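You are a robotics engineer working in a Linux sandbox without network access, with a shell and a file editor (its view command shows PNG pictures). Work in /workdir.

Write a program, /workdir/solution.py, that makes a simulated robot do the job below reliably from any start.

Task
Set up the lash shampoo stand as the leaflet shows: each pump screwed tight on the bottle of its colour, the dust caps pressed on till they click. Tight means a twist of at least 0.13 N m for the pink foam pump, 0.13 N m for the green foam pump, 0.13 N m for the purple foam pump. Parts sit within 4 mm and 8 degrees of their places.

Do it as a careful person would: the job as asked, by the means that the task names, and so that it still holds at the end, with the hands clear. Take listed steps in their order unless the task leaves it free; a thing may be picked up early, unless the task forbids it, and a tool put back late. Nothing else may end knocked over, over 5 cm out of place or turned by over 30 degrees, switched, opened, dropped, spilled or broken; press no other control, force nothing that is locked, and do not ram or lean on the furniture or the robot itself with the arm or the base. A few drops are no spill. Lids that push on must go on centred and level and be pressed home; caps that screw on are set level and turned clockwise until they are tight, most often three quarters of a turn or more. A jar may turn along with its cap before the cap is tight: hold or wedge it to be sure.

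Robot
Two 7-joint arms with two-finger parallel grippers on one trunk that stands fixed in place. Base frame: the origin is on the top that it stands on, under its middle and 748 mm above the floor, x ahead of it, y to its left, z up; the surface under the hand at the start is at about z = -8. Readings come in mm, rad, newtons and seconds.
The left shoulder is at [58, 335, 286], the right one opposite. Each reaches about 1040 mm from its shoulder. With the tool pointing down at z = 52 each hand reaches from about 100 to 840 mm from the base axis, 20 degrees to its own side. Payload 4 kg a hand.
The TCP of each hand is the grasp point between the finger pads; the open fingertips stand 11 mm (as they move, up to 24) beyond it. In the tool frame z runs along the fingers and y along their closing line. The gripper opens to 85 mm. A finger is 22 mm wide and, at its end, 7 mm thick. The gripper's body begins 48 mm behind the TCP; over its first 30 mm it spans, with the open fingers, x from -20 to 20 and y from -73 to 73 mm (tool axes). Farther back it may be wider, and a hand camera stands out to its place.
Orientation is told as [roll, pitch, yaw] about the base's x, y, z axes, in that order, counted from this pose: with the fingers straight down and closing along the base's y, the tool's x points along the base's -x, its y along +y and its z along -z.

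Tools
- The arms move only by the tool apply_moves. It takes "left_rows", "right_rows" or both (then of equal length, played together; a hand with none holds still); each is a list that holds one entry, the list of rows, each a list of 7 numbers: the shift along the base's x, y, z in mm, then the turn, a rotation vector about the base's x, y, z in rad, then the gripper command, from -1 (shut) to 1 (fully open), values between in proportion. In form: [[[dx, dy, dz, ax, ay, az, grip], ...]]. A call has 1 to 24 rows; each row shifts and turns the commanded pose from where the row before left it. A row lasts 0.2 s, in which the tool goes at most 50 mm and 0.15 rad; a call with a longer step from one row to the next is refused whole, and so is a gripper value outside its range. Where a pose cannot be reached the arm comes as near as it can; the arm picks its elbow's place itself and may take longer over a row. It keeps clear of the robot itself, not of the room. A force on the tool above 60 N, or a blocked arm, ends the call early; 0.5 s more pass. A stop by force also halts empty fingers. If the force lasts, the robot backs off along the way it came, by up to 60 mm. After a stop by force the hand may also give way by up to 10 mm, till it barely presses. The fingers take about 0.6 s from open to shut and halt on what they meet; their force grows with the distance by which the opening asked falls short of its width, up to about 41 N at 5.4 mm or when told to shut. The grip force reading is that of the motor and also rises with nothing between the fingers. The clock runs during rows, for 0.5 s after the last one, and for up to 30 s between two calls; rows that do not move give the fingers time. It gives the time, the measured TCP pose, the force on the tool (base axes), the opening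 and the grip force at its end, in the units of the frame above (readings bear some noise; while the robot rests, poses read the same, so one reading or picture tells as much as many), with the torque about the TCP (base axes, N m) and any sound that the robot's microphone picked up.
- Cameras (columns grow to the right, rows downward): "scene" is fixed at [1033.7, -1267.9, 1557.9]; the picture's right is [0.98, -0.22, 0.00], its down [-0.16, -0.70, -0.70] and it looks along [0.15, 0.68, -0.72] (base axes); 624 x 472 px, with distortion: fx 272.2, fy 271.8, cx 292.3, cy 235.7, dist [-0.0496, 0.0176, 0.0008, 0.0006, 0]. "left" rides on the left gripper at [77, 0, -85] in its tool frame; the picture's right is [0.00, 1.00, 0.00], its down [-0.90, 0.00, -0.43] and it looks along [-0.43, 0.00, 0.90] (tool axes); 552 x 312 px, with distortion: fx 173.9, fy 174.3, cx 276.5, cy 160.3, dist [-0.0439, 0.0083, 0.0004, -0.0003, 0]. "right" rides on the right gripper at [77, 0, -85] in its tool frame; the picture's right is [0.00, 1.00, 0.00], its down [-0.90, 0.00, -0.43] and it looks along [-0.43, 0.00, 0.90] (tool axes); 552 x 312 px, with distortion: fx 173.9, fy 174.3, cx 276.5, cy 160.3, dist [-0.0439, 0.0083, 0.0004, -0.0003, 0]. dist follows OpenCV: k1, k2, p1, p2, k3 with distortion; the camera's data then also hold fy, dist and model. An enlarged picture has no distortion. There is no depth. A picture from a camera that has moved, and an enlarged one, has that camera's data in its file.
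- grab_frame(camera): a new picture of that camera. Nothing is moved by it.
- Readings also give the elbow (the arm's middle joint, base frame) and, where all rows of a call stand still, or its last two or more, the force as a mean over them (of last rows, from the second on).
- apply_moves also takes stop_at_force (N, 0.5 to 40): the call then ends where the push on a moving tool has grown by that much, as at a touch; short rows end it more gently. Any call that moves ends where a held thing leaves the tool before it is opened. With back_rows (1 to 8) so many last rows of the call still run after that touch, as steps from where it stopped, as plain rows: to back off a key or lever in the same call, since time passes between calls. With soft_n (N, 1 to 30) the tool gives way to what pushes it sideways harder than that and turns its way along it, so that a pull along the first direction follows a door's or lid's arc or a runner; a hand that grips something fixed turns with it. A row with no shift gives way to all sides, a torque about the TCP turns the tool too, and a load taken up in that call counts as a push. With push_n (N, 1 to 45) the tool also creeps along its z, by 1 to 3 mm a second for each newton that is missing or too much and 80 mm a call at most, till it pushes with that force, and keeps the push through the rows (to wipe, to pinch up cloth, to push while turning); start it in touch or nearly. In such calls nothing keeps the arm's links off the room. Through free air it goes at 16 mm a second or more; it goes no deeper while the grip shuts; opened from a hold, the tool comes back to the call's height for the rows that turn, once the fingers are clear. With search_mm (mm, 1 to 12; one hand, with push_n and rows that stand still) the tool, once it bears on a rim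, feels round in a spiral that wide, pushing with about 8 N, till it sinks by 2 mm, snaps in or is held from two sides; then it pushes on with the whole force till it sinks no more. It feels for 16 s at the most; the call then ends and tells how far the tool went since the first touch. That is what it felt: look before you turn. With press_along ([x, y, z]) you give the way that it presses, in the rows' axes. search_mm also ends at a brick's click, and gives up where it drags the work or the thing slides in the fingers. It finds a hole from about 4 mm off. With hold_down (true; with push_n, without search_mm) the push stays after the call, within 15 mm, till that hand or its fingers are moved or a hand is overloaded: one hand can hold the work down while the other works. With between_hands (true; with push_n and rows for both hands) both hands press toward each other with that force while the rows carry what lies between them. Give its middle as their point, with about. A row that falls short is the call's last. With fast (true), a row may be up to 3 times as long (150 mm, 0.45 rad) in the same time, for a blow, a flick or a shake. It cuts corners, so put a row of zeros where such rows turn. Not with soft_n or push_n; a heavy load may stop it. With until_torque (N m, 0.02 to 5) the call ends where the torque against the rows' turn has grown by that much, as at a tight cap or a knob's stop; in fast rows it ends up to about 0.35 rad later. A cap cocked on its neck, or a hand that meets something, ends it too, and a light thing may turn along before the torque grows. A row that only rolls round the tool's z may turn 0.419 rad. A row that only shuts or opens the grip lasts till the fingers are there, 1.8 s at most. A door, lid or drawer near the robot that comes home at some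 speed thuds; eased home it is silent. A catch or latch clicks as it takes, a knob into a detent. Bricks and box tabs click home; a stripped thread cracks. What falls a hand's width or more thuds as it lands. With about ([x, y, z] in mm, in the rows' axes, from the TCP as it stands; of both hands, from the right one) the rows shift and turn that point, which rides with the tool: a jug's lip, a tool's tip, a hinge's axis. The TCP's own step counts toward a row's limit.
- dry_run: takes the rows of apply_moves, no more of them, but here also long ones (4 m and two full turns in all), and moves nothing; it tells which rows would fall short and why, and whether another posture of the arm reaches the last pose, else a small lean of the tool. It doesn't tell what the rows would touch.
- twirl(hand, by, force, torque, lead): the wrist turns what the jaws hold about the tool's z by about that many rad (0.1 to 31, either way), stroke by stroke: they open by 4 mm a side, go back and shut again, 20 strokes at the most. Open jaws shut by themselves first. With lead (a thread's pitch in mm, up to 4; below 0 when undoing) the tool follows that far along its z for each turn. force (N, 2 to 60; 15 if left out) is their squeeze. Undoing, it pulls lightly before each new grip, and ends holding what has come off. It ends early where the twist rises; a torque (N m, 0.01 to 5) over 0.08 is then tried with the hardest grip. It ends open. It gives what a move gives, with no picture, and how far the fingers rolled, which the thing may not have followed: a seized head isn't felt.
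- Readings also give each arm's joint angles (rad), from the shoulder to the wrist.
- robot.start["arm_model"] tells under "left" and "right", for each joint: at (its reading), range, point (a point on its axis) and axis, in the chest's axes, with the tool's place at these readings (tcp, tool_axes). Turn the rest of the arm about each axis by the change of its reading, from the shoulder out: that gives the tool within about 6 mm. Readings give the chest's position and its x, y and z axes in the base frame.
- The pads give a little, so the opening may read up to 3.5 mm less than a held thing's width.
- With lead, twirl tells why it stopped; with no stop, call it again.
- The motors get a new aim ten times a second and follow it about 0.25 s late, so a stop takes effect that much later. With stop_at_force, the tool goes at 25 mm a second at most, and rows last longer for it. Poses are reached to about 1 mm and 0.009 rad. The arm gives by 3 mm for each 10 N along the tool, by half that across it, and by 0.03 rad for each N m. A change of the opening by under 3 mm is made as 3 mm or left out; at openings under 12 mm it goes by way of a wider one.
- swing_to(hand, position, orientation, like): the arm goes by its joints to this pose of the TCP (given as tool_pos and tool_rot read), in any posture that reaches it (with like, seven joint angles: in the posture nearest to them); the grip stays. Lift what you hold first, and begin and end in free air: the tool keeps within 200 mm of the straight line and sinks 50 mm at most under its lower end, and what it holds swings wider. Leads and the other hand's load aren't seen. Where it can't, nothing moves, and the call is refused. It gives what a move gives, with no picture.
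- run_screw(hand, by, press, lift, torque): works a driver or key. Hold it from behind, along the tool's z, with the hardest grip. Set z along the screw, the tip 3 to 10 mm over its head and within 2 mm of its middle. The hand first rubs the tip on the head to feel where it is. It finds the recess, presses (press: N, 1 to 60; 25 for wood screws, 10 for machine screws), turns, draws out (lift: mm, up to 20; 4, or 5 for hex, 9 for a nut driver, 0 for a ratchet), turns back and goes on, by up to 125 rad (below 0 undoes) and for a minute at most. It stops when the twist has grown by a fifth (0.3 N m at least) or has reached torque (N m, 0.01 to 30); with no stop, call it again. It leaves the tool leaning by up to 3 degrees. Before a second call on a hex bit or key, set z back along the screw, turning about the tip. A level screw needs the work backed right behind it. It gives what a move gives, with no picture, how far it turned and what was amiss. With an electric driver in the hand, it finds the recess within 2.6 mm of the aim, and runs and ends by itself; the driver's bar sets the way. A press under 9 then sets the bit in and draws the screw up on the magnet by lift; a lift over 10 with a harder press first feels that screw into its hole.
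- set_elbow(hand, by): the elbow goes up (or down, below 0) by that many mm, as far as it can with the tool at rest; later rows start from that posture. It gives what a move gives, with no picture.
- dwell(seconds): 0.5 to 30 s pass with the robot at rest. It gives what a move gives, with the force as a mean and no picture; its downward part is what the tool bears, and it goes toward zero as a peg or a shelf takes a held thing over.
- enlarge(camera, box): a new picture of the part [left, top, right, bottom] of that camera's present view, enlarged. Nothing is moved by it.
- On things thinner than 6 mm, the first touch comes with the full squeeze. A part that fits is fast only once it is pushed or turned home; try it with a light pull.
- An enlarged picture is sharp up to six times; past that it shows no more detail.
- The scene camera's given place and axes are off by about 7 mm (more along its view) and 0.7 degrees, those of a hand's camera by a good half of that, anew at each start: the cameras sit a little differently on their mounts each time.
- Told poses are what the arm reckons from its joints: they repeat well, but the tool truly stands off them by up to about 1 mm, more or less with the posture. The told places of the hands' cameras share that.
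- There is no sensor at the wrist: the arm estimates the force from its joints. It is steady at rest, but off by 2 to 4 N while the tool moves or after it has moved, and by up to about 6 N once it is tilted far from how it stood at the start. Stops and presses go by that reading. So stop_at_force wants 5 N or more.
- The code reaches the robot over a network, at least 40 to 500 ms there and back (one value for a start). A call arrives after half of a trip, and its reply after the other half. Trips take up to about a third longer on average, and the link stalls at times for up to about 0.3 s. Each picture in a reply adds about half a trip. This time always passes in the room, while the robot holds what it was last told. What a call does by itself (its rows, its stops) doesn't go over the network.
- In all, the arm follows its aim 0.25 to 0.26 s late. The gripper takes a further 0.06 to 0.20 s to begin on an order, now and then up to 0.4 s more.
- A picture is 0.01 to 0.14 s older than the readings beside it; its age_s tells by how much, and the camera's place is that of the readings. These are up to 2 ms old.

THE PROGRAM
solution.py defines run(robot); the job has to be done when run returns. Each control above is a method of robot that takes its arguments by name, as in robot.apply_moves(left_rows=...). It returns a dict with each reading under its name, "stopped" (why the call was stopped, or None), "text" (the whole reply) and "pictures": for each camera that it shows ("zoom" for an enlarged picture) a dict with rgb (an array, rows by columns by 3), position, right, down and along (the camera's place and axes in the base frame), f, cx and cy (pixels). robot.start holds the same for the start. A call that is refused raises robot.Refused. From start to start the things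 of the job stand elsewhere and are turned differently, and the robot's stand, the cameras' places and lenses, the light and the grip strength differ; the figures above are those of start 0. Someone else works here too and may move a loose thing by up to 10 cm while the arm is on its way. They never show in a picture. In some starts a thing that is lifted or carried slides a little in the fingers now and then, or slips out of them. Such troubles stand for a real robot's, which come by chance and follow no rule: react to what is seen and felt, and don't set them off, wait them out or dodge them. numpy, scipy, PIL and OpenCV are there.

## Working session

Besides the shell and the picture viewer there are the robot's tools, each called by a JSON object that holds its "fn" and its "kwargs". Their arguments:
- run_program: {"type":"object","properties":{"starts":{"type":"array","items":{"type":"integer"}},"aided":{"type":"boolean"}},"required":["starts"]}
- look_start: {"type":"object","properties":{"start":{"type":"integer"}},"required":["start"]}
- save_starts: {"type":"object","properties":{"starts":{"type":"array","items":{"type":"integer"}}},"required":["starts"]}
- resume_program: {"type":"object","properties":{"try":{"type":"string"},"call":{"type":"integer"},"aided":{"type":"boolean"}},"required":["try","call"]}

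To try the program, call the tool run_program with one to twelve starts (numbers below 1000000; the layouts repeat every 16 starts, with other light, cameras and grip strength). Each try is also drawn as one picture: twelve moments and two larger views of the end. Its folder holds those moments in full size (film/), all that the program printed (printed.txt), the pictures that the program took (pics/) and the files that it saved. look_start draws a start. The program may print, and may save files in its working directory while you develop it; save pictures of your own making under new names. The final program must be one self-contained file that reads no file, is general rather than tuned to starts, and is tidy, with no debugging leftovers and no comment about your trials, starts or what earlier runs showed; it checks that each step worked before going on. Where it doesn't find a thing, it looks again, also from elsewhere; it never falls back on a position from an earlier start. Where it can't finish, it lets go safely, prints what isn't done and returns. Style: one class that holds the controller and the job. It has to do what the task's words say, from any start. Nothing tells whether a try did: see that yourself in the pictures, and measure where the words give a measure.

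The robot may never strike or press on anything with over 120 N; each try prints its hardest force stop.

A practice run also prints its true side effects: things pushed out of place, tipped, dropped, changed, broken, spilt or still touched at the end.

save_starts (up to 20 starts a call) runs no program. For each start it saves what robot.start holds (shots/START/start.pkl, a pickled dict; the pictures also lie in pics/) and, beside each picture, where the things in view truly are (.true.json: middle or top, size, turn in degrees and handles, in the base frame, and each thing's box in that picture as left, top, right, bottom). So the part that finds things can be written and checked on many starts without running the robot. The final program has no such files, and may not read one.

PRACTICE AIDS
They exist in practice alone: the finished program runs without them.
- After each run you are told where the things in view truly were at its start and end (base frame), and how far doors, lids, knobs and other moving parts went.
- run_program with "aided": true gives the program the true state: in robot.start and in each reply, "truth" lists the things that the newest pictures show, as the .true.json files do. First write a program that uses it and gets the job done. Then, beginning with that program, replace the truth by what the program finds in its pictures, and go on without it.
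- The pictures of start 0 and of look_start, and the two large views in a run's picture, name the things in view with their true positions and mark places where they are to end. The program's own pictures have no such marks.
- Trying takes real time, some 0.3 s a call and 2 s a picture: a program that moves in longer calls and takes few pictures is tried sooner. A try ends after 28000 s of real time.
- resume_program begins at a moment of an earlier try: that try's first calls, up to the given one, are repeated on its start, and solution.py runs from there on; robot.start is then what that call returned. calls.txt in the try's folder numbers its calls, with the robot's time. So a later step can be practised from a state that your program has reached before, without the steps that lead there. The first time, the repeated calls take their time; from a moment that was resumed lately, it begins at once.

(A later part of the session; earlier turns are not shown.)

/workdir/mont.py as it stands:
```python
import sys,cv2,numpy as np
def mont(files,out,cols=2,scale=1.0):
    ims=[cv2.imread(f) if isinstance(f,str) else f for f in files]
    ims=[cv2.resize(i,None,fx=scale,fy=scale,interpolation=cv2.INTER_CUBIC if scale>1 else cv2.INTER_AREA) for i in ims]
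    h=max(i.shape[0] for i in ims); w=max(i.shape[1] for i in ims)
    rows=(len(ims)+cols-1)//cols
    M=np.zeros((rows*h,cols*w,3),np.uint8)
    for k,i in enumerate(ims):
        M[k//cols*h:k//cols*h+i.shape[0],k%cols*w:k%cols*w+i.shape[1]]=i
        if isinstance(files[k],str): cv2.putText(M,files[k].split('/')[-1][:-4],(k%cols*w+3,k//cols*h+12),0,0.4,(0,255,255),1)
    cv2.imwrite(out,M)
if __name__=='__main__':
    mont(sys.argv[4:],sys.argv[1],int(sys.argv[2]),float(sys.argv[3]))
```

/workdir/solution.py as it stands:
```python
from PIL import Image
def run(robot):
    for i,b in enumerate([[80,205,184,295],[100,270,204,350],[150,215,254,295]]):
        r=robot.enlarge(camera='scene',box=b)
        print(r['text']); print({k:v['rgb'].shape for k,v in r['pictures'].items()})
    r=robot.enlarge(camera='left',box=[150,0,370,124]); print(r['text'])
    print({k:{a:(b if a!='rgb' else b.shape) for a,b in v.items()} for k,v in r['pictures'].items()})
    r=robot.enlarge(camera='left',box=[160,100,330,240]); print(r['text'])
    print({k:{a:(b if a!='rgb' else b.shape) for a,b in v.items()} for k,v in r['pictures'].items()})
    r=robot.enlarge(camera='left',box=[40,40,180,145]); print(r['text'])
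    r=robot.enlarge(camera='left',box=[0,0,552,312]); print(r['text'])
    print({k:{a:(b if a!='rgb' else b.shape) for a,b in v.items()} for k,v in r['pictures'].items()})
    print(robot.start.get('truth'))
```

View /workdir/tmp/m.png

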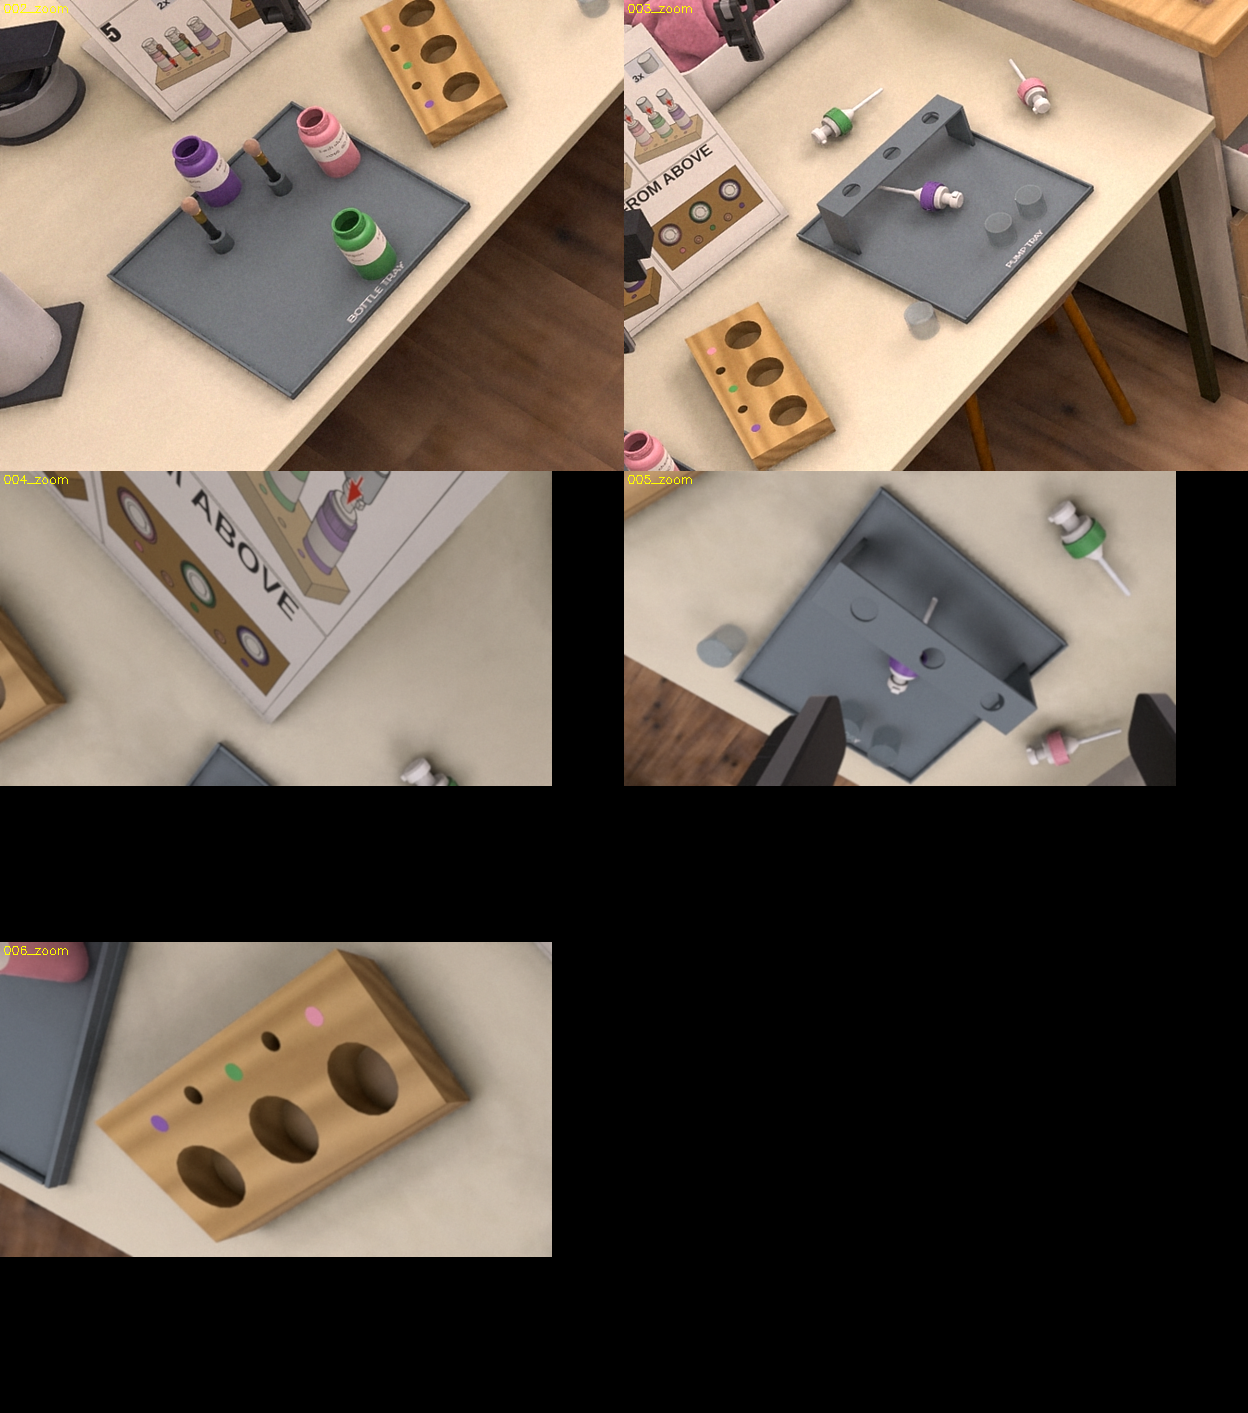

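```bash
cd /workdir; cat > base.py <<'E'
import numpy as np, cv2, pickle
from scipy.spatial.transform import Rotation as Rot
R0=np.diag([-1.,1,-1])
np.set_printoptions(precision=2,suppress=True,linewidth=200)
def unit(v):
    v=np.asarray(v,float); return v/np.linalg.norm(v)
def tool(az,tilt=0.):
    """fingers lean toward azimuth az by tilt from straight down; camera on the upper side when tilt<0 ... """
    return Rot.from_euler('z',az).as_matrix()@Rot.from_euler('y',-tilt).as_matrix()@R0
class Base:
    def __init__(s,robot):
        s.r=robot; s.st=dict(robot.start); s.g={h:np.clip(s.st[h+'_opening']/42.5-1,-1,1) for h in('left','right')}
        s.truth=robot.start.get('truth')
    def upd(s,r):
        s.st.update(r); 
        return r
    def pose(s,h):
        return np.array(s.st[h+'_tool_pos'],float),Rot.from_euler('xyz',s.st[h+'_tool_rot']).as_matrix()@R0
    def rows(s,h,p,R,step=45,astep=.14):
        p0,Ra=s.pose(h)
        d=np.asarray(p,float)-p0; w=Rot.from_matrix((R if R is not None else Ra)@Ra.T).as_rotvec()
        n=max(1,int(np.ceil(max(np.linalg.norm(d)/step,np.linalg.norm(w)/astep))))
        return [list(d/n)+list(w/n)+[s.g[h]] for _ in range(n)]
    def go(s,h,p,R=None,step=45,astep=.14,**k):
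        rows=s.rows(h,p,R,step,astep)
        for i in range(0,len(rows),24):
            r=s.upd(s.r.apply_moves(**{h+'_rows':[[[float(x) for x in q] for q in rows[i:i+24]]]},**k))
            if r['stopped']: print('stopped',r['stopped']); break
        return r
    def grip(s,h,w):
        s.g[h]=float(np.clip(w/42.5-1,-1,1))
        return s.upd(s.r.apply_moves(**{h+'_rows':[[[0,0,0,0,0,0,s.g[h]]]]}))
    def proj(s,c,P):
        d=np.asarray(P,float)-c['position']; z=d@c['along']
        return np.stack([c['cx']+c['f']*(d@c['right'])/z,c['cy']+c['f']*(d@c['down'])/z],-1)
    def zoom(s,h,P,half):
        c=s.r.grab_frame(camera=h)['pictures'][h] if h!='scene' else s.r.start['pictures']['scene']
        u=s.proj(c,P); z=(np.array(P)-c['position'])@c['along']; a=half*c['f']/z
        H,W=c['rgb'].shape[:2]
        return s.r.enlarge(camera=h,box=[int(max(0,u[0]-a*W/H)),int(max(0,u[1]-a)),int(min(W,u[0]+a*W/H)),int(min(H,u[1]+a))])['pictures']['zoom']
    def aim(s,h,P,az,tilt,dist):
        R=tool(az,tilt); al=R@np.array([-.43,0,.903]); cam=np.array(P)-dist*al
        return cam-R@np.array([77,0,-85.]),R
    def T(s,n): return [t for t in s.truth if n in t['name']]
E
cat > exp.py <<'E'
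def run(robot):
    b=Base(robot)
    L=b.T('leaflet')[0]; c=np.array(L['centre']); y=np.radians(L['yaw'])
    r=b.go('left',[450,450,380]); print(r['text']); print(r.keys(), r['pictures'].keys())
    p,R=b.aim('right',c,y+np.pi/2,0.35,380)
    print(p)
    r=b.go('right',p,R); print(r['text'])
    b.zoom('right',c,150)
    ex=np.array([np.cos(y),np.sin(y),0]); up=np.array([-np.sin(y)*.5,np.cos(y)*.5,.86])
    for i in(-1,0,1):
        for j in (1,-1):
            b.zoom('right',c+ex*i*135+up*j*65,75)
E
cat base.py exp.py > solution.py
```

```text
(no output)
```

{"fn": "run_program", "kwargs": {"starts": [0], "aided": true}}

```text
start 0: the program ran to its end; ended at 7 s after 16 calls; force stops 0; side effects: none; picture: runs/004_start0/film.png
truly, at the start (base frame, mm): foamer stand middle [460.0, -53.0, 8.0], turned -64.0 degrees; pink foamer bottle middle [366.0, -166.0, 45.0], turned 146.0 degrees; green foamer bottle middle [418.0, -305.0, 45.0], turned 46.0 degrees; purple foamer bottle middle [239.0, -175.0, 45.0], turned -148.0 degrees; cleansing brush middle [252.0, -246.0, 47.0], turned 49.0 degrees; cleansing brush middle [305.0, -185.0, 47.0], turned 49.0 degrees; pink foam pump middle [783.0, 386.0, 10.0], turned -159.0 degrees; clear dust cap middle [645.0, 1.0, 9.0], turned 4.0 degrees; green foam pump middle [546.0, 381.0, 10.0], turned -48.0 degrees; clear dust cap middle [742.0, 120.0, 15.0], turned 68.0 degrees; purple foam pump middle [641.0, 204.0, 16.0], turned -23.0 degrees; clear dust cap middle [781.0, 159.0, 15.0], turned 126.0 degrees; pump tray middle [673.0, 182.0, 33.0], turned 48.0 degrees; bottle tray middle [324.0, -255.0, 7.0], turned 49.0 degrees; lash shampoo stand leaflet middle [253.0, 150.0, 124.0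], turned 43.0 degrees; pink staff t-shirt middle [344.0, 597.0, 40.0], its own corners (two of the hem, then the upper outer ends) [[420.0, 541.0, 0.0], [324.0, 590.0, -2.0], [490.0, 640.0, 8.0], [356.0, 507.0, -2.0]], the middle of its top edge [283.0, 695.0, 1.0], 12% lying open
truly, at the end (base frame, mm): foamer stand middle [460.0, -53.0, 8.0], turned -64.0 degrees; pink foamer bottle middle [366.0, -166.0, 45.0], turned 146.0 degrees; green foamer bottle middle [418.0, -305.0, 45.0], turned 46.0 degrees; purple foamer bottle middle [239.0, -175.0, 45.0], turned -148.0 degrees; pink foam pump middle [783.0, 386.0, 10.0], turned -159.0 degrees; clear dust cap middle [645.0, 1.0, 9.0], turned 4.0 degrees; green foam pump middle [546.0, 381.0, 10.0], turned -48.0 degrees; clear dust cap middle [742.0, 120.0, 15.0], turned 68.0 degrees; purple foam pump middle [641.0, 204.0, 16.0], turned -23.0 degrees; clear dust cap middle [781.0, 159.0, 15.0], turned 126.0 degrees; lash shampoo stand leaflet middle [253.0, 150.0, 124.0], turned 43.0 degrees; pink staff t-shirt middle [344.0, 597.0, 40.0], its own corners (two of the hem, then the upper outer ends) [[420.0, 541.0, 0.0], [324.0, 590.0, -2.0], [490.0, 640.0, 8.0], [356.0, 507.0, -2.0]], the middle of its top edge [283.0, 695.0, 1.0], 12% lying open; bottle tray middle [324.0, -255.0, 7.0], turned 49.0 degrees; linen tub middle [353.0, 620.0, 34.0], turned 48.0 degrees
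t: 2.3
left_tool_pos: [450.5, 449.5, 379.5]
left_tool_rot: [0.002, 0.002, 0.0]
left_contact_force: [0.8, -0.2, -0.3]
left_moment: [-0.06, 0.22, 0.17]
left_opening: 85.2
left_grasp_force: 0.1
left_joint angles: [-1.082, 0.508, -1.344, 1.339, 0.496, 1.667, 2.964]
left_elbow: [144.0, 511.0, 657.0]
right_tool_pos: [432.2, -157.4, 301.5]
right_tool_rot: [0.002, 0.0, 0.0]
right_contact_force: [-0.1, 0.0, -0.1]
right_moment: [0.0, 0.03, 0.0]
right_opening: 85.2
right_grasp_force: 0.2
right_joint angles: [-0.129, 0.349, -0.78, 1.559, 0.25, 1.335, 2.463]
right_elbow: [198.0, -355.0, 683.0]
left joints allow a turn about the tool's z of: [0.524, -6.283]
chest position: [-0.2, 0.1, 285.8]
chest axes: [[1.0, 0.0, 0.0], [0.0, 1.0, 0.0], [0.0, 0.0, 1.0]]
dict_keys(['stopped', 'text', 't', 'left_tool_pos', 'left_tool_rot', 'left_contact_force', 'left_moment', 'left_opening', 'left_grasp_force', 'left_joint angles', 'left_elbow', 'right_tool_pos', 'right_tool_rot', 'right_contact_force', 'right_moment', 'right_opening', 'right_grasp_force', 'right_joint angles', 'right_elbow', "left joints allow a turn about the tool's z of", 'chest position', 'chest axes', 'truth', 'pictures']) dict_keys([])
[368.72  25.91 336.86]
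t: 5.5
left_tool_pos: [450.4, 449.6, 379.5]
left_tool_rot: [0.002, 0.0, 0.0]
left_contact_force: [0.7, -0.2, -0.2]
left_moment: [-0.08, 0.21, 0.17]
left_opening: 85.2
left_grasp_force: 0.0
left_joint angles: [-1.084, 0.508, -1.344, 1.34, 0.496, 1.667, 2.964]
left_elbow: [144.0, 511.0, 657.0]
right_tool_pos: [383.9, -20.0, 327.6]
right_tool_rot: [0.087, -0.283, 1.707]
right_contact_force: [0.4, -0.3, -1.7]
right_moment: [0.15, 0.17, -0.04]
right_opening: 85.2
right_grasp_force: 0.0
right_joint angles: [0.066, 1.304, -2.339, 1.47, 1.215, 2.051, 3.058]
right_elbow: [465.2, -320.2, 401.2]
right hand out of reach, approached as far as the arm can: row 13 (row 13: joint 6, 7 at its end (1 is at the shoulder); short by 4.0 mm and 0.052 rad)
right joints allow a turn about the tool's z of: [6.283, 0.0]
chest position: [-0.2, 0.1, 285.8]
chest axes: [[1.0, 0.0, 0.0], [0.0, 1.0, 0.0], [0.0, 0.0, 1.0]]
```

```bash
cd /workdir; ls runs/004_start0/pics; python3 mont.py tmp/m.png 3 1 $(ls runs/004_start0/pics/*_zoom.png)
```

```text
000_left.json
000_left.png
000_right.json
000_right.png
000_scene.json
000_scene.png
004_right.json
004_right.png
005_zoom.json
005_zoom.png
006_right.json
006_right.png
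007_zoom.json
007_zoom.png
008_right.json
008_right.png
009_zoom.json
009_zoom.png
010_right.json
010_right.png
011_zoom.json
011_zoom.png
012_right.json
012_right.png
013_zoom.json
013_zoom.png
014_right.json
014_right.png
015_zoom.json
015_zoom.png
016_right.json
016_right.png
017_zoom.json
017_zoom.png
```

View /workdir/tmp/m.png

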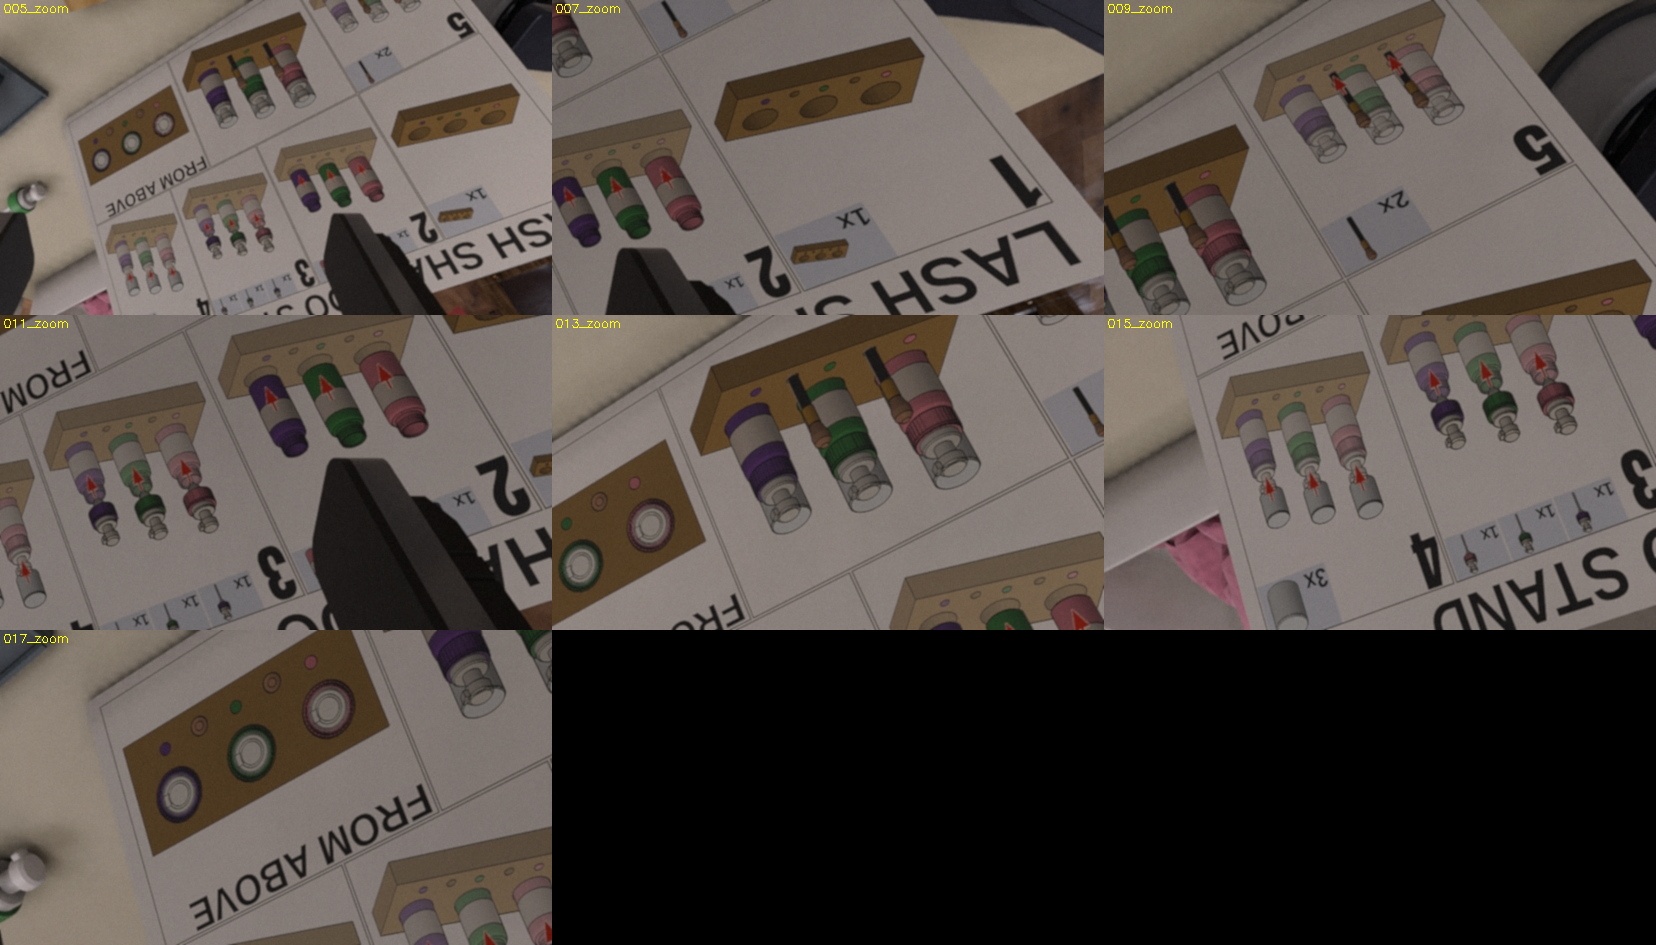

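```bash
cd /workdir; cat > exp.py <<'E'
def zoomk(b,h,P,half):
    p,R=b.pose(h)
    c0=b.r.start['pictures'][h]
    c=dict(c0); c['position']=p+R@np.array([77,0,-85.]); c['right']=R[:,1]; c['along']=R@unit([-.43,0,.903]); c['down']=np.cross(c['along'],c['right'])
    u=b.proj(c,P); z=(np.array(P)-c['position'])@c['along']; a=half*c['f']/z
    H,W=c['rgb'].shape[:2]
    return b.r.enlarge(camera=h,box=[int(max(0,u[0]-a*W/H)),int(max(0,u[1]-a)),int(min(W,u[0]+a*W/H)),int(min(H,u[1]+a))])['pictures']['zoom']
def run(robot):
    b=Base(robot)
    P=np.array(b.T('green foam pump')[0]['centre'])
    p,R=b.aim('left',P,np.radians(42),-0.444,220)
    r=b.go('left',p,R); print(r['text'])
    zoomk(b,'left',P,42); robot.grab_frame(camera='left')
    b.go('left',p+[0,0,150])
    P=np.array(b.T('cap')[1]['centre'])
    p,R=b.aim('left',P,np.radians(42),0,220)
    b.go('left',p+[0,0,80],R);b.go('left',p,R)
    zoomk(b,'left',P,50)
    P=np.array([640,215,60])
    p,R=b.aim('left',P,np.radians(42),-.444,300)
    b.go('left',p,R); zoomk(b,'left',P,170)
    b.go('left',[550,400,300])
    P=np.array(b.T('foamer stand')[0]['centre'])+[0,0,16]
    p,R=b.aim('right',P,np.radians(26),-0.444,260)
    r=b.go('right',p,R); print(r['text']); zoomk(b,'right',P,70)
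    P=np.array(b.T('green foamer bottle')[0]['centre'])
    p,R=b.aim('right',P+[0,0,150],np.radians(-60),0.7,150)
    b.go('right',p+[0,0,60],R)
    p,R=b.aim('right',P+[0,0,10],np.radians(-60),0.7,260); print(p)
    r=b.go('right',p+[0,0,60],R); print(r['text'])
    zoomk(b,'right',P,65)
    P=np.array(b.T('brush')[0]['centre'])
    zoomk(b,'right',P,65)
    robot.grab_frame(camera='right')
    b.grip('right',0); robot.grab_frame(camera='right')
    b.grip('right',40); robot.grab_frame(camera='right')
    p,R=b.pose('right')
    b.zoom('scene',p,150)
E
cat base.py exp.py > solution.py
```

```text
(no output)
```

{"fn": "run_program", "kwargs": {"starts": [0], "aided": true}}

```text
start 0: the program ran to its end; ended at 24 s after 22 calls; force stops 0; side effects: none; picture: runs/005_start0/film.png
truly, at the start (base frame, mm): foamer stand middle [460.0, -53.0, 8.0], turned -64.0 degrees; pink foamer bottle middle [366.0, -166.0, 45.0], turned 146.0 degrees; green foamer bottle middle [418.0, -305.0, 45.0], turned 46.0 degrees; purple foamer bottle middle [239.0, -175.0, 45.0], turned -148.0 degrees; cleansing brush middle [252.0, -246.0, 47.0], turned 49.0 degrees; cleansing brush middle [305.0, -185.0, 47.0], turned 49.0 degrees; pink foam pump middle [783.0, 386.0, 10.0], turned -159.0 degrees; clear dust cap middle [645.0, 1.0, 9.0], turned 4.0 degrees; green foam pump middle [546.0, 381.0, 10.0], turned -48.0 degrees; clear dust cap middle [742.0, 120.0, 15.0], turned 68.0 degrees; purple foam pump middle [641.0, 204.0, 16.0], turned -23.0 degrees; clear dust cap middle [781.0, 159.0, 15.0], turned 126.0 degrees; pump tray middle [673.0, 182.0, 33.0], turned 48.0 degrees; bottle tray middle [324.0, -255.0, 7.0], turned 49.0 degrees; lash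 shampoo stand leaflet middle [253.0, 150.0, 124.0], turned 43.0 degrees; pink staff t-shirt middle [344.0, 597.0, 40.0], its own corners (two of the hem, then the upper outer ends) [[420.0, 541.0, 0.0], [324.0, 590.0, -2.0], [490.0, 640.0, 8.0], [356.0, 507.0, -2.0]], the middle of its top edge [283.0, 695.0, 1.0], 12% lying open
truly, at the end (base frame, mm): foamer stand middle [460.0, -53.0, 8.0], turned -64.0 degrees; pink foamer bottle middle [366.0, -166.0, 45.0], turned 146.0 degrees; green foamer bottle middle [418.0, -305.0, 45.0], turned 46.0 degrees; purple foamer bottle middle [239.0, -175.0, 45.0], turned -148.0 degrees; cleansing brush middle [252.0, -246.0, 47.0], turned 49.0 degrees; cleansing brush middle [305.0, -185.0, 47.0], turned 49.0 degrees; pink foam pump middle [783.0, 386.0, 10.0], turned -159.0 degrees; clear dust cap middle [645.0, 1.0, 9.0], turned 4.0 degrees; green foam pump middle [546.0, 381.0, 10.0], turned -48.0 degrees; clear dust cap middle [742.0, 120.0, 15.0], turned 68.0 degrees; purple foam pump middle [641.0, 204.0, 16.0], turned -23.0 degrees; clear dust cap middle [781.0, 159.0, 15.0], turned 126.0 degrees; bottle tray middle [324.0, -255.0, 7.0], turned 49.0 degrees; lash shampoo stand leaflet middle [253.0, 150.0, 124.0], turned 43.0 degrees; pump tray middle [673.0, 182.0, 33.0], turned 48.0 degrees; pink staff t-shirt middle [344.0, 597.0, 40.0], its own corners (two of the hem, then the upper outer ends) [[420.0, 541.0, 0.0], [324.0, 590.0, -2.0], [490.0, 640.0, 8.0], [356.0, 507.0, -2.0]], the middle of its top edge [283.0, 695.0, 1.0], 12% lying open
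truly, parts that move: blonde brow powder case lid turns from 0 (shut) to 105 (open) degrees: -0 at the start, -0 to -0 on the way, -0 at the end; rose blush compact lid turns from 0 (shut) to 105 (open) degrees: -0 at the start, -0 to -0 on the way, -0 at the end
t: 2.0
left_tool_pos: [570.5, 403.2, 119.9]
left_tool_rot: [-0.003, 0.447, 0.73]
left_contact_force: [2.2, -1.4, 1.0]
left_moment: [0.39, 0.05, -0.12]
left_opening: 85.2
left_grasp_force: 0.0
left_joint angles: [-0.559, 1.084, -0.775, 1.016, 0.372, 1.581, 2.346]
left_elbow: [370.0, 531.9, 486.0]
right_tool_pos: [432.1, -157.3, 301.7]
right_tool_rot: [0.002, -0.002, 0.0]
right_contact_force: [-0.1, 0.0, 0.0]
right_moment: [0.02, -0.01, 0.0]
right_opening: 85.2
right_grasp_force: 0.1
right_joint angles: [-0.129, 0.349, -0.78, 1.56, 0.25, 1.333, 2.463]
right_elbow: [197.0, -355.0, 683.2]
left joints allow a turn about the tool's z of: [0.873, -6.109]
chest position: [-0.2, 0.1, 285.8]
chest axes: [[1.0, 0.0, 0.0], [0.0, 1.0, 0.0], [0.0, 0.0, 1.0]]
t: 15.5
left_tool_pos: [550.4, 399.1, 300.9]
left_tool_rot: [0.0, 0.346, 0.735]
left_contact_force: [2.9, -0.1, -0.5]
left_moment: [-0.03, 0.37, -0.2]
left_opening: 85.2
left_grasp_force: 0.0
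left_joint angles: [-0.531, 0.803, -0.759, 0.901, 0.271, 1.838, 2.332]
left_elbow: [315.1, 487.9, 581.2]
right_tool_pos: [489.5, -38.3, 174.1]
right_tool_rot: [-0.003, 0.445, 0.452]
right_contact_force: [-0.1, 0.3, -1.3]
right_moment: [0.06, 0.11, 0.14]
right_opening: 85.2
right_grasp_force: 0.0
right_joint angles: [0.337, 1.058, -0.716, 0.822, 0.447, 1.834, 2.738]
right_elbow: [405.8, -216.2, 496.0]
right joints allow a turn about the tool's z of: [6.283, -0.349]
chest position: [-0.2, 0.1, 285.8]
chest axes: [[1.0, 0.0, 0.0], [0.0, 1.0, 0.0], [0.0, 0.0, 1.0]]
[ 356.45 -198.39  147.14]
t: 20.6
left_tool_pos: [550.4, 399.2, 300.7]
left_tool_rot: [0.0, 0.346, 0.735]
left_contact_force: [2.6, -0.2, -0.3]
left_moment: [-0.03, 0.32, -0.18]
left_opening: 85.2
left_grasp_force: 0.1
left_joint angles: [-0.531, 0.803, -0.759, 0.901, 0.271, 1.84, 2.332]
left_elbow: [315.1, 487.9, 581.2]
right_tool_pos: [355.7, -199.1, 206.7]
right_tool_rot: [0.0, -0.7, -1.044]
right_contact_force: [-0.9, 0.1, 0.1]
right_moment: [-0.03, -0.09, 0.12]
right_opening: 85.2
right_grasp_force: 0.0
right_joint angles: [0.63, 0.419, -0.48, 2.032, 0.787, 1.312, 0.543]
right_elbow: [200.1, -236.1, 671.1]
right joints allow a turn about the tool's z of: [3.84, -2.967]
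chest position: [-0.2, 0.1, 285.8]
chest axes: [[1.0, 0.0, 0.0], [0.0, 1.0, 0.0], [0.0, 0.0, 1.0]]
```

```bash
cd /workdir; ls runs/005_start0/pics/*.png | xargs -n1 basename | tr '\n' ' '; python3 mont.py tmp/m.png 3 1 $(ls runs/005_start0/pics/*.png | grep -v 000_)
```

```text
000_left.png 000_right.png 000_scene.png 002_zoom.png 003_left.png 008_zoom.png 010_zoom.png 014_zoom.png 018_zoom.png 019_zoom.png 020_right.png 022_right.png 024_right.png 025_zoom.png 
```

View /workdir/tmp/m.png

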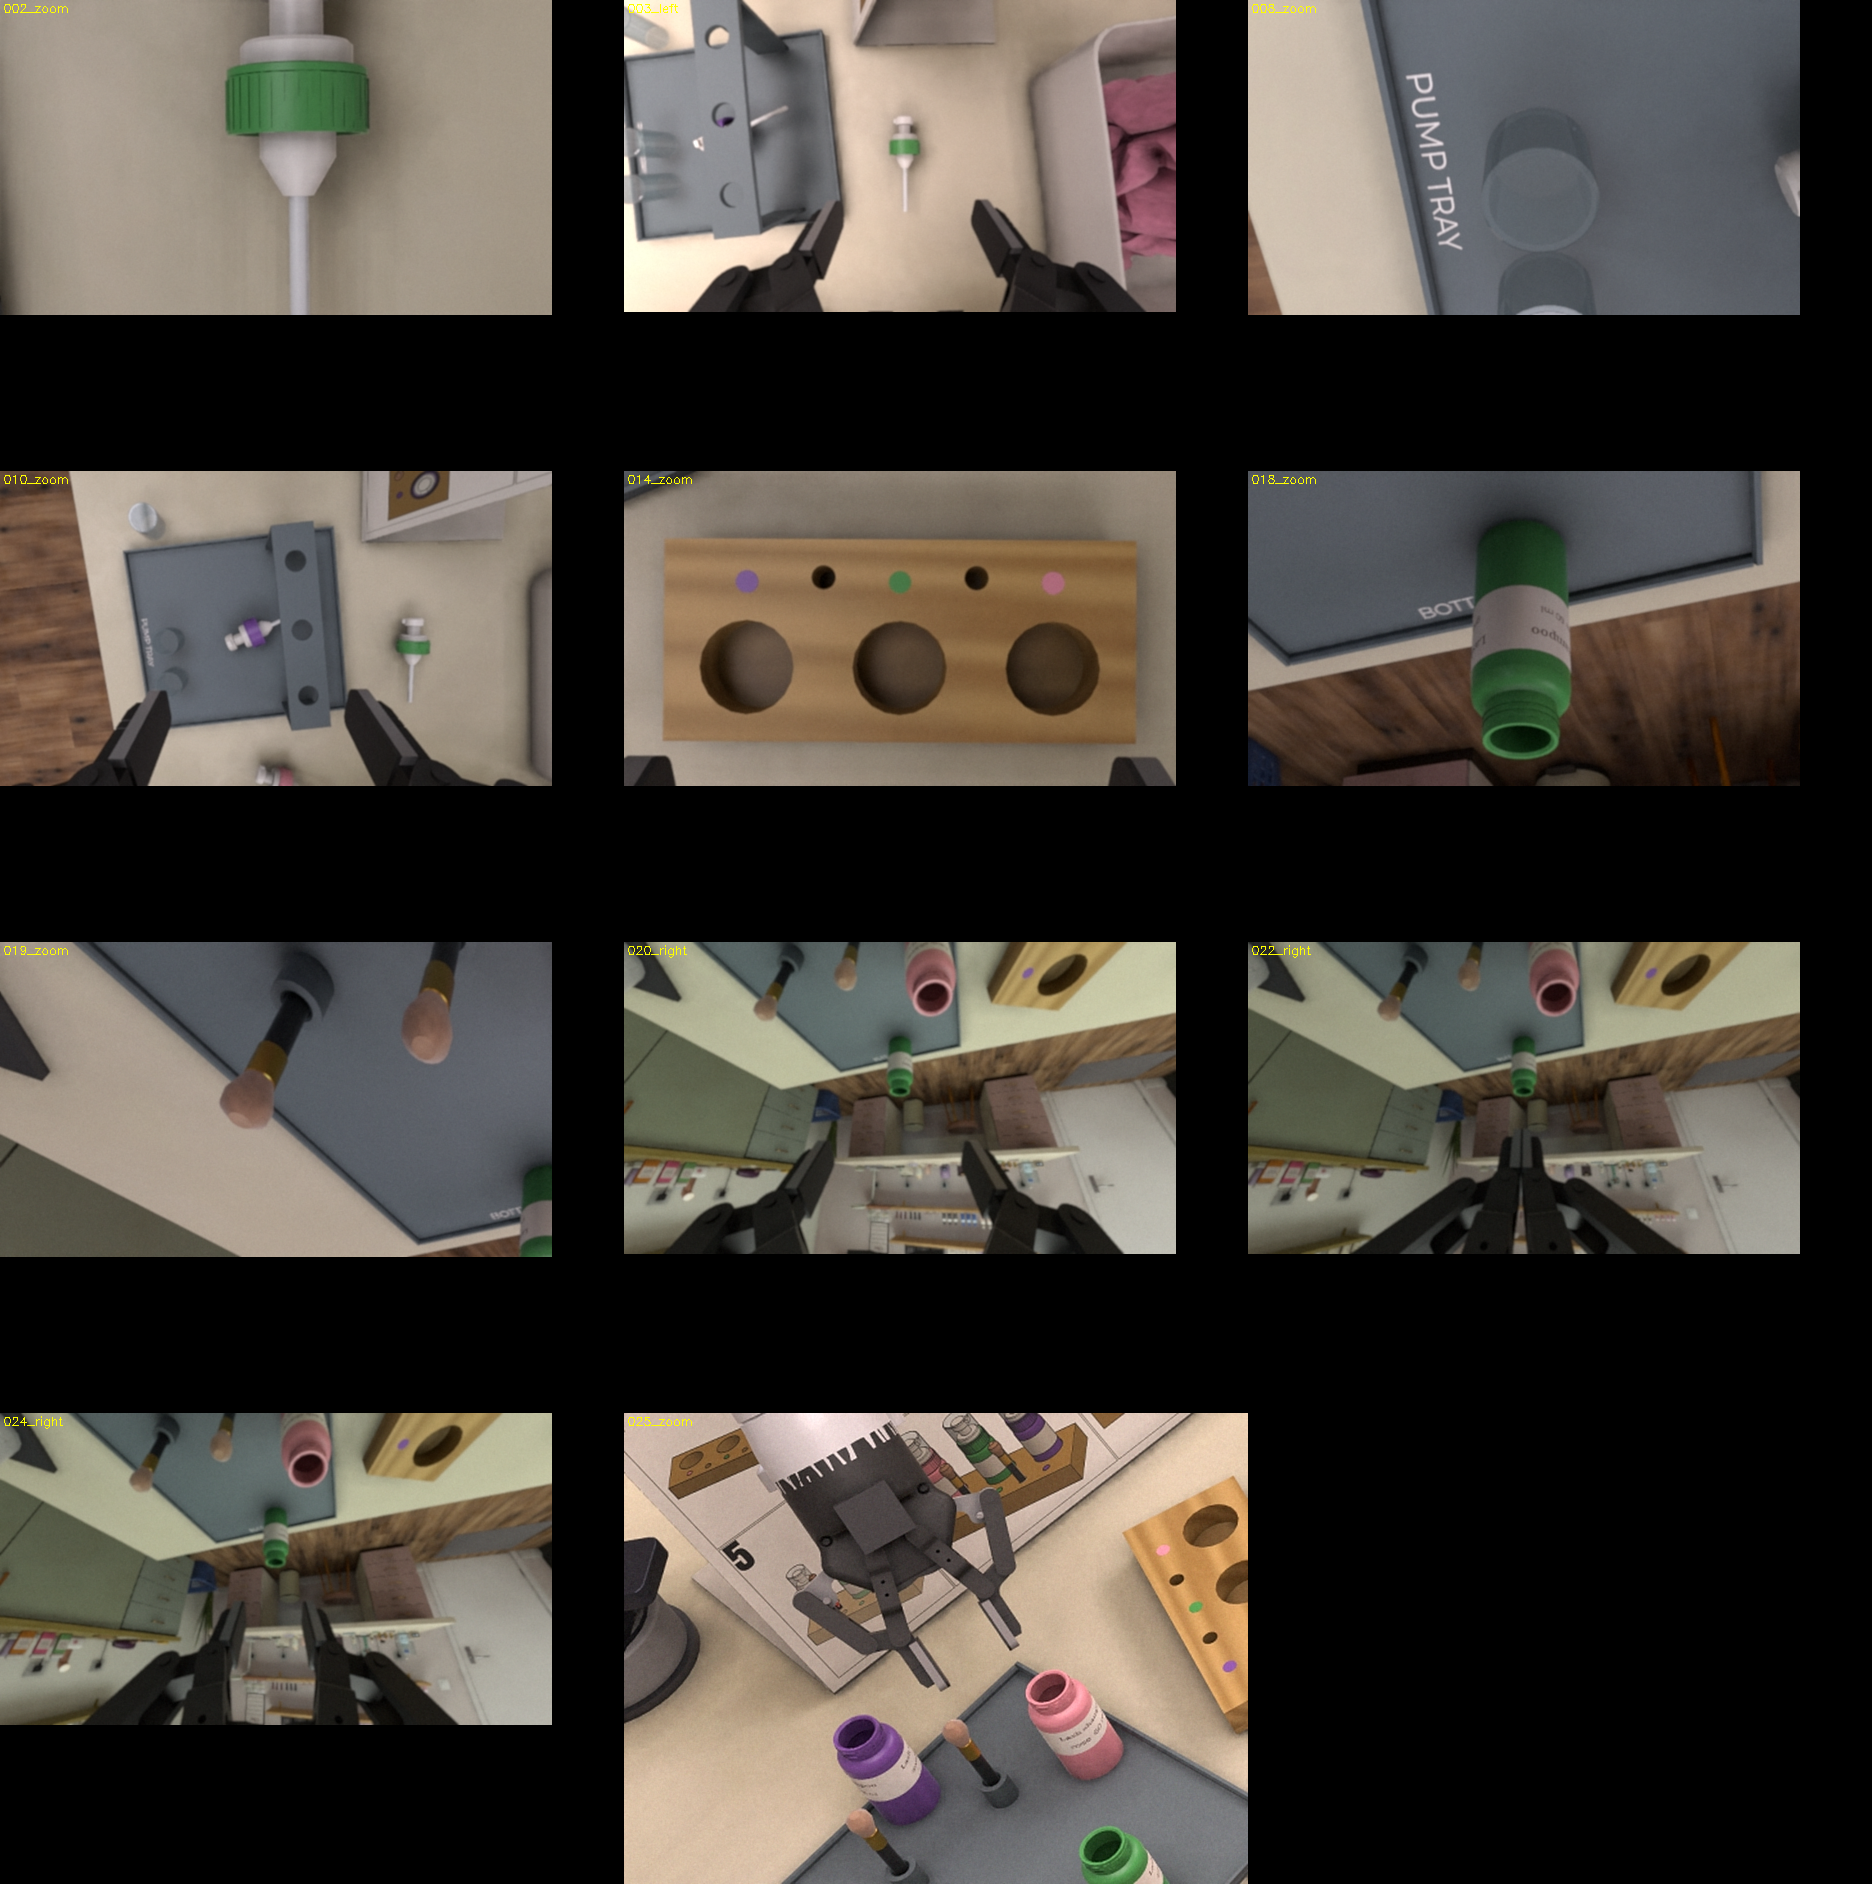

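```bash
cd /workdir; cat > tmp/k.py <<'E'
import pickle,numpy as np
from scipy.spatial.transform import Rotation as Rot
np.set_printoptions(precision=3,suppress=True,linewidth=200)
for s in (0,7):
  st=pickle.load(open(f'shots/{s}/start.pkl','rb'))
  for h in('left','right'):
    m=st['arm_model'][h]; P=np.array(m['point']);A=np.array(m['axis']);at=np.array(m['at'])
    R=np.eye(3);t=np.zeros(3);out=[]
    for i in range(7):
        p=R@P[i]+t;a=R@A[i];out.append(np.r_[p,a])
        Ri=Rot.from_rotvec(-at[i]*a/np.linalg.norm(a)).as_matrix()
        R=Ri@R;t=Ri@(t-p)+p
    print(h);print(np.array(out));print(R@m['tcp']+t);print(R@np.array(m['tool_axes']).T)
E
python3 tmp/k.py
cat > exp.py <<'E'
import time
def zoomk(b,h,P,half):
    p,R=b.pose(h)
    c0=b.r.start['pictures'][h]
    c=dict(c0); c['position']=p+R@np.array([77,0,-85.]); c['right']=R[:,1]; c['along']=R@unit([-.43,0,.903]); c['down']=np.cross(c['along'],c['right'])
    u=b.proj(c,P); z=(np.array(P)-c['position'])@c['along']; a=half*c['f']/z
    H,W=c['rgb'].shape[:2]
    return b.r.enlarge(camera=h,box=[int(max(0,u[0]-a*W/H)),int(max(0,u[1]-a)),int(min(W,u[0]+a*W/H)),int(min(H,u[1]+a))])['pictures']['zoom']
def run(robot):
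    b=Base(robot)
    P=np.array(b.T('green foam pump')[0]['centre'])
    p,R=b.aim('left',P,np.radians(132),-0.444,220)
    b.go('left',p+[0,0,150],R)
    r=b.go('left',p,R)
    zoomk(b,'left',P,40)
    b.go('left',p+[0,0,150])
    b.go('left',[600,300,300],tool(0))
    b.go('right',[560,-200,300],tool(0))
    b.grip('left',40)
    for az in (0,np.pi/2):
        b.go('left',[600,250,300],tool(az))
        p,R=b.aim('right',[600,250,400],np.pi/2,np.pi/2-.444,420)
        R=R@np.diag([-1,-1,1]); R=Rot.from_euler('x',np.pi/2-2*.444-(np.pi/2-.444)+0).as_matrix()@R if False else R
        if az==0:
            R=Rot.from_euler('z',-np.pi/2).as_matrix()@Rot.from_euler('y',np.pi/2-.444).as_matrix()@R0
            R=tool(-np.pi/2,-(np.pi/2-.444))
            al=R@np.array([-.43,0,.903]); print(al)
            R=tool(np.pi/2,np.pi/2+.444)@np.eye(3)
            R=tool(-np.pi/2,-(np.pi/2-.444)); al=R@np.array([-.43,0,.903])
            p=np.array([600,250,390])-330*al-R@np.array([77,0,-85.])
            t=time.time()
            r=b.upd(robot.swing_to(hand='right',position=list(map(float,p)),orientation=list(map(float,Rot.from_matrix(R@R0).as_euler('xyz'))))); print(r['text'])
        zoomk(b,'right',[600,250,390],130)
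    b.grip('left',85); zoomk(b,'right',[600,250,340],80)
    b.grip('left',10); zoomk(b,'right',[600,250,340],80)
    print(robot.dry_run(left_rows=[[[300,0,0,0,0,0,1]]]))
    print(robot.dry_run(left_rows=[[[30,0,0,0,0,0,1]]]))
    q=np.array(b.st['left_joint angles']); print(q)
    q2=q+[.3,0,-.3,0,0,0,0]
    r=b.upd(robot.swing_to(hand='left',position=b.st['left_tool_pos'],orientation=b.st['left_tool_rot'],like=list(map(float,q2)))); print(r['text'])
    r=b.upd(robot.swing_to(hand='left',position=[500,450,350],orientation=b.st['left_tool_rot'],like=list(map(float,q2)))); print(r['text'])
E
cat base.py exp.py > solution.py
```

```text
left
[[  60.     330.    -128.3      0.       0.      -1.   ]
 [  60.018  335.412    0.      -0.       1.       0.   ]
 [  59.97   341.72   210.37    -0.      -0.       1.   ]
 [  59.9    335.392  420.774    0.       1.      -0.   ]
 [  59.825  329.012  629.196   -0.       0.       1.   ]
 [  59.851  328.776  735.14    -0.       1.      -0.   ]
 [  59.789  328.706  902.64    -0.       0.       1.   ]]
[  59.744  328.797 1044.64 ]
[[-1.  0. -0.]
 [-0. -1.  0.]
 [-0.  0.  1.]]
right
[[  60.    -330.    -128.3      0.       0.       1.   ]
 [  59.986 -335.346    0.       0.       1.       0.   ]
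 [  59.933 -341.759  210.409    0.      -0.      -1.   ]
 [  59.949 -335.402  420.809    0.       1.      -0.   ]
 [  59.875 -329.066  629.233    0.      -0.      -1.   ]
 [  59.929 -328.795  735.167    0.       1.      -0.   ]
 [  59.87  -328.648  902.567    0.      -0.      -1.   ]]
[  59.789 -328.62  1044.667]
[[-1.  0. -0.]
 [-0. -1.  0.]
 [-0.  0.  1.]]
left
[[  60.     330.    -128.3      0.       0.      -1.   ]
 [  60.049  335.403    0.       0.       1.       0.   ]
 [  59.991  341.72   210.366    0.       0.       1.   ]
 [  60.029  335.4    420.777    0.       1.       0.   ]
 [  60.02   328.986  629.281    0.      -0.       1.   ]
 [  60.058  328.811  735.155    0.       1.       0.   ]
 [  60.015  328.62   902.555   -0.      -0.       1.   ]]
[  59.945  328.66  1044.655]
[[-1.  0. -0.]
 [-0. -1. -0.]
 [-0. -0.  1.]]
right
[[  60.    -330.    -128.3      0.       0.       1.   ]
 [  60.017 -335.376    0.       0.       1.       0.   ]
 [  60.04  -341.778  210.386   -0.      -0.      -1.   ]
 [  60.006 -335.438  420.769    0.       1.      -0.   ]
 [  60.011 -329.012  629.161   -0.      -0.      -1.   ]
 [  60.039 -328.86   735.158   -0.       1.       0.   ]
 [  60.148 -328.689  902.558   -0.       0.      -1.   ]]
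[  60.186 -328.707 1044.658]
[[-1. -0.  0.]
 [ 0. -1. -0.]
 [ 0. -0.  1.]]
```

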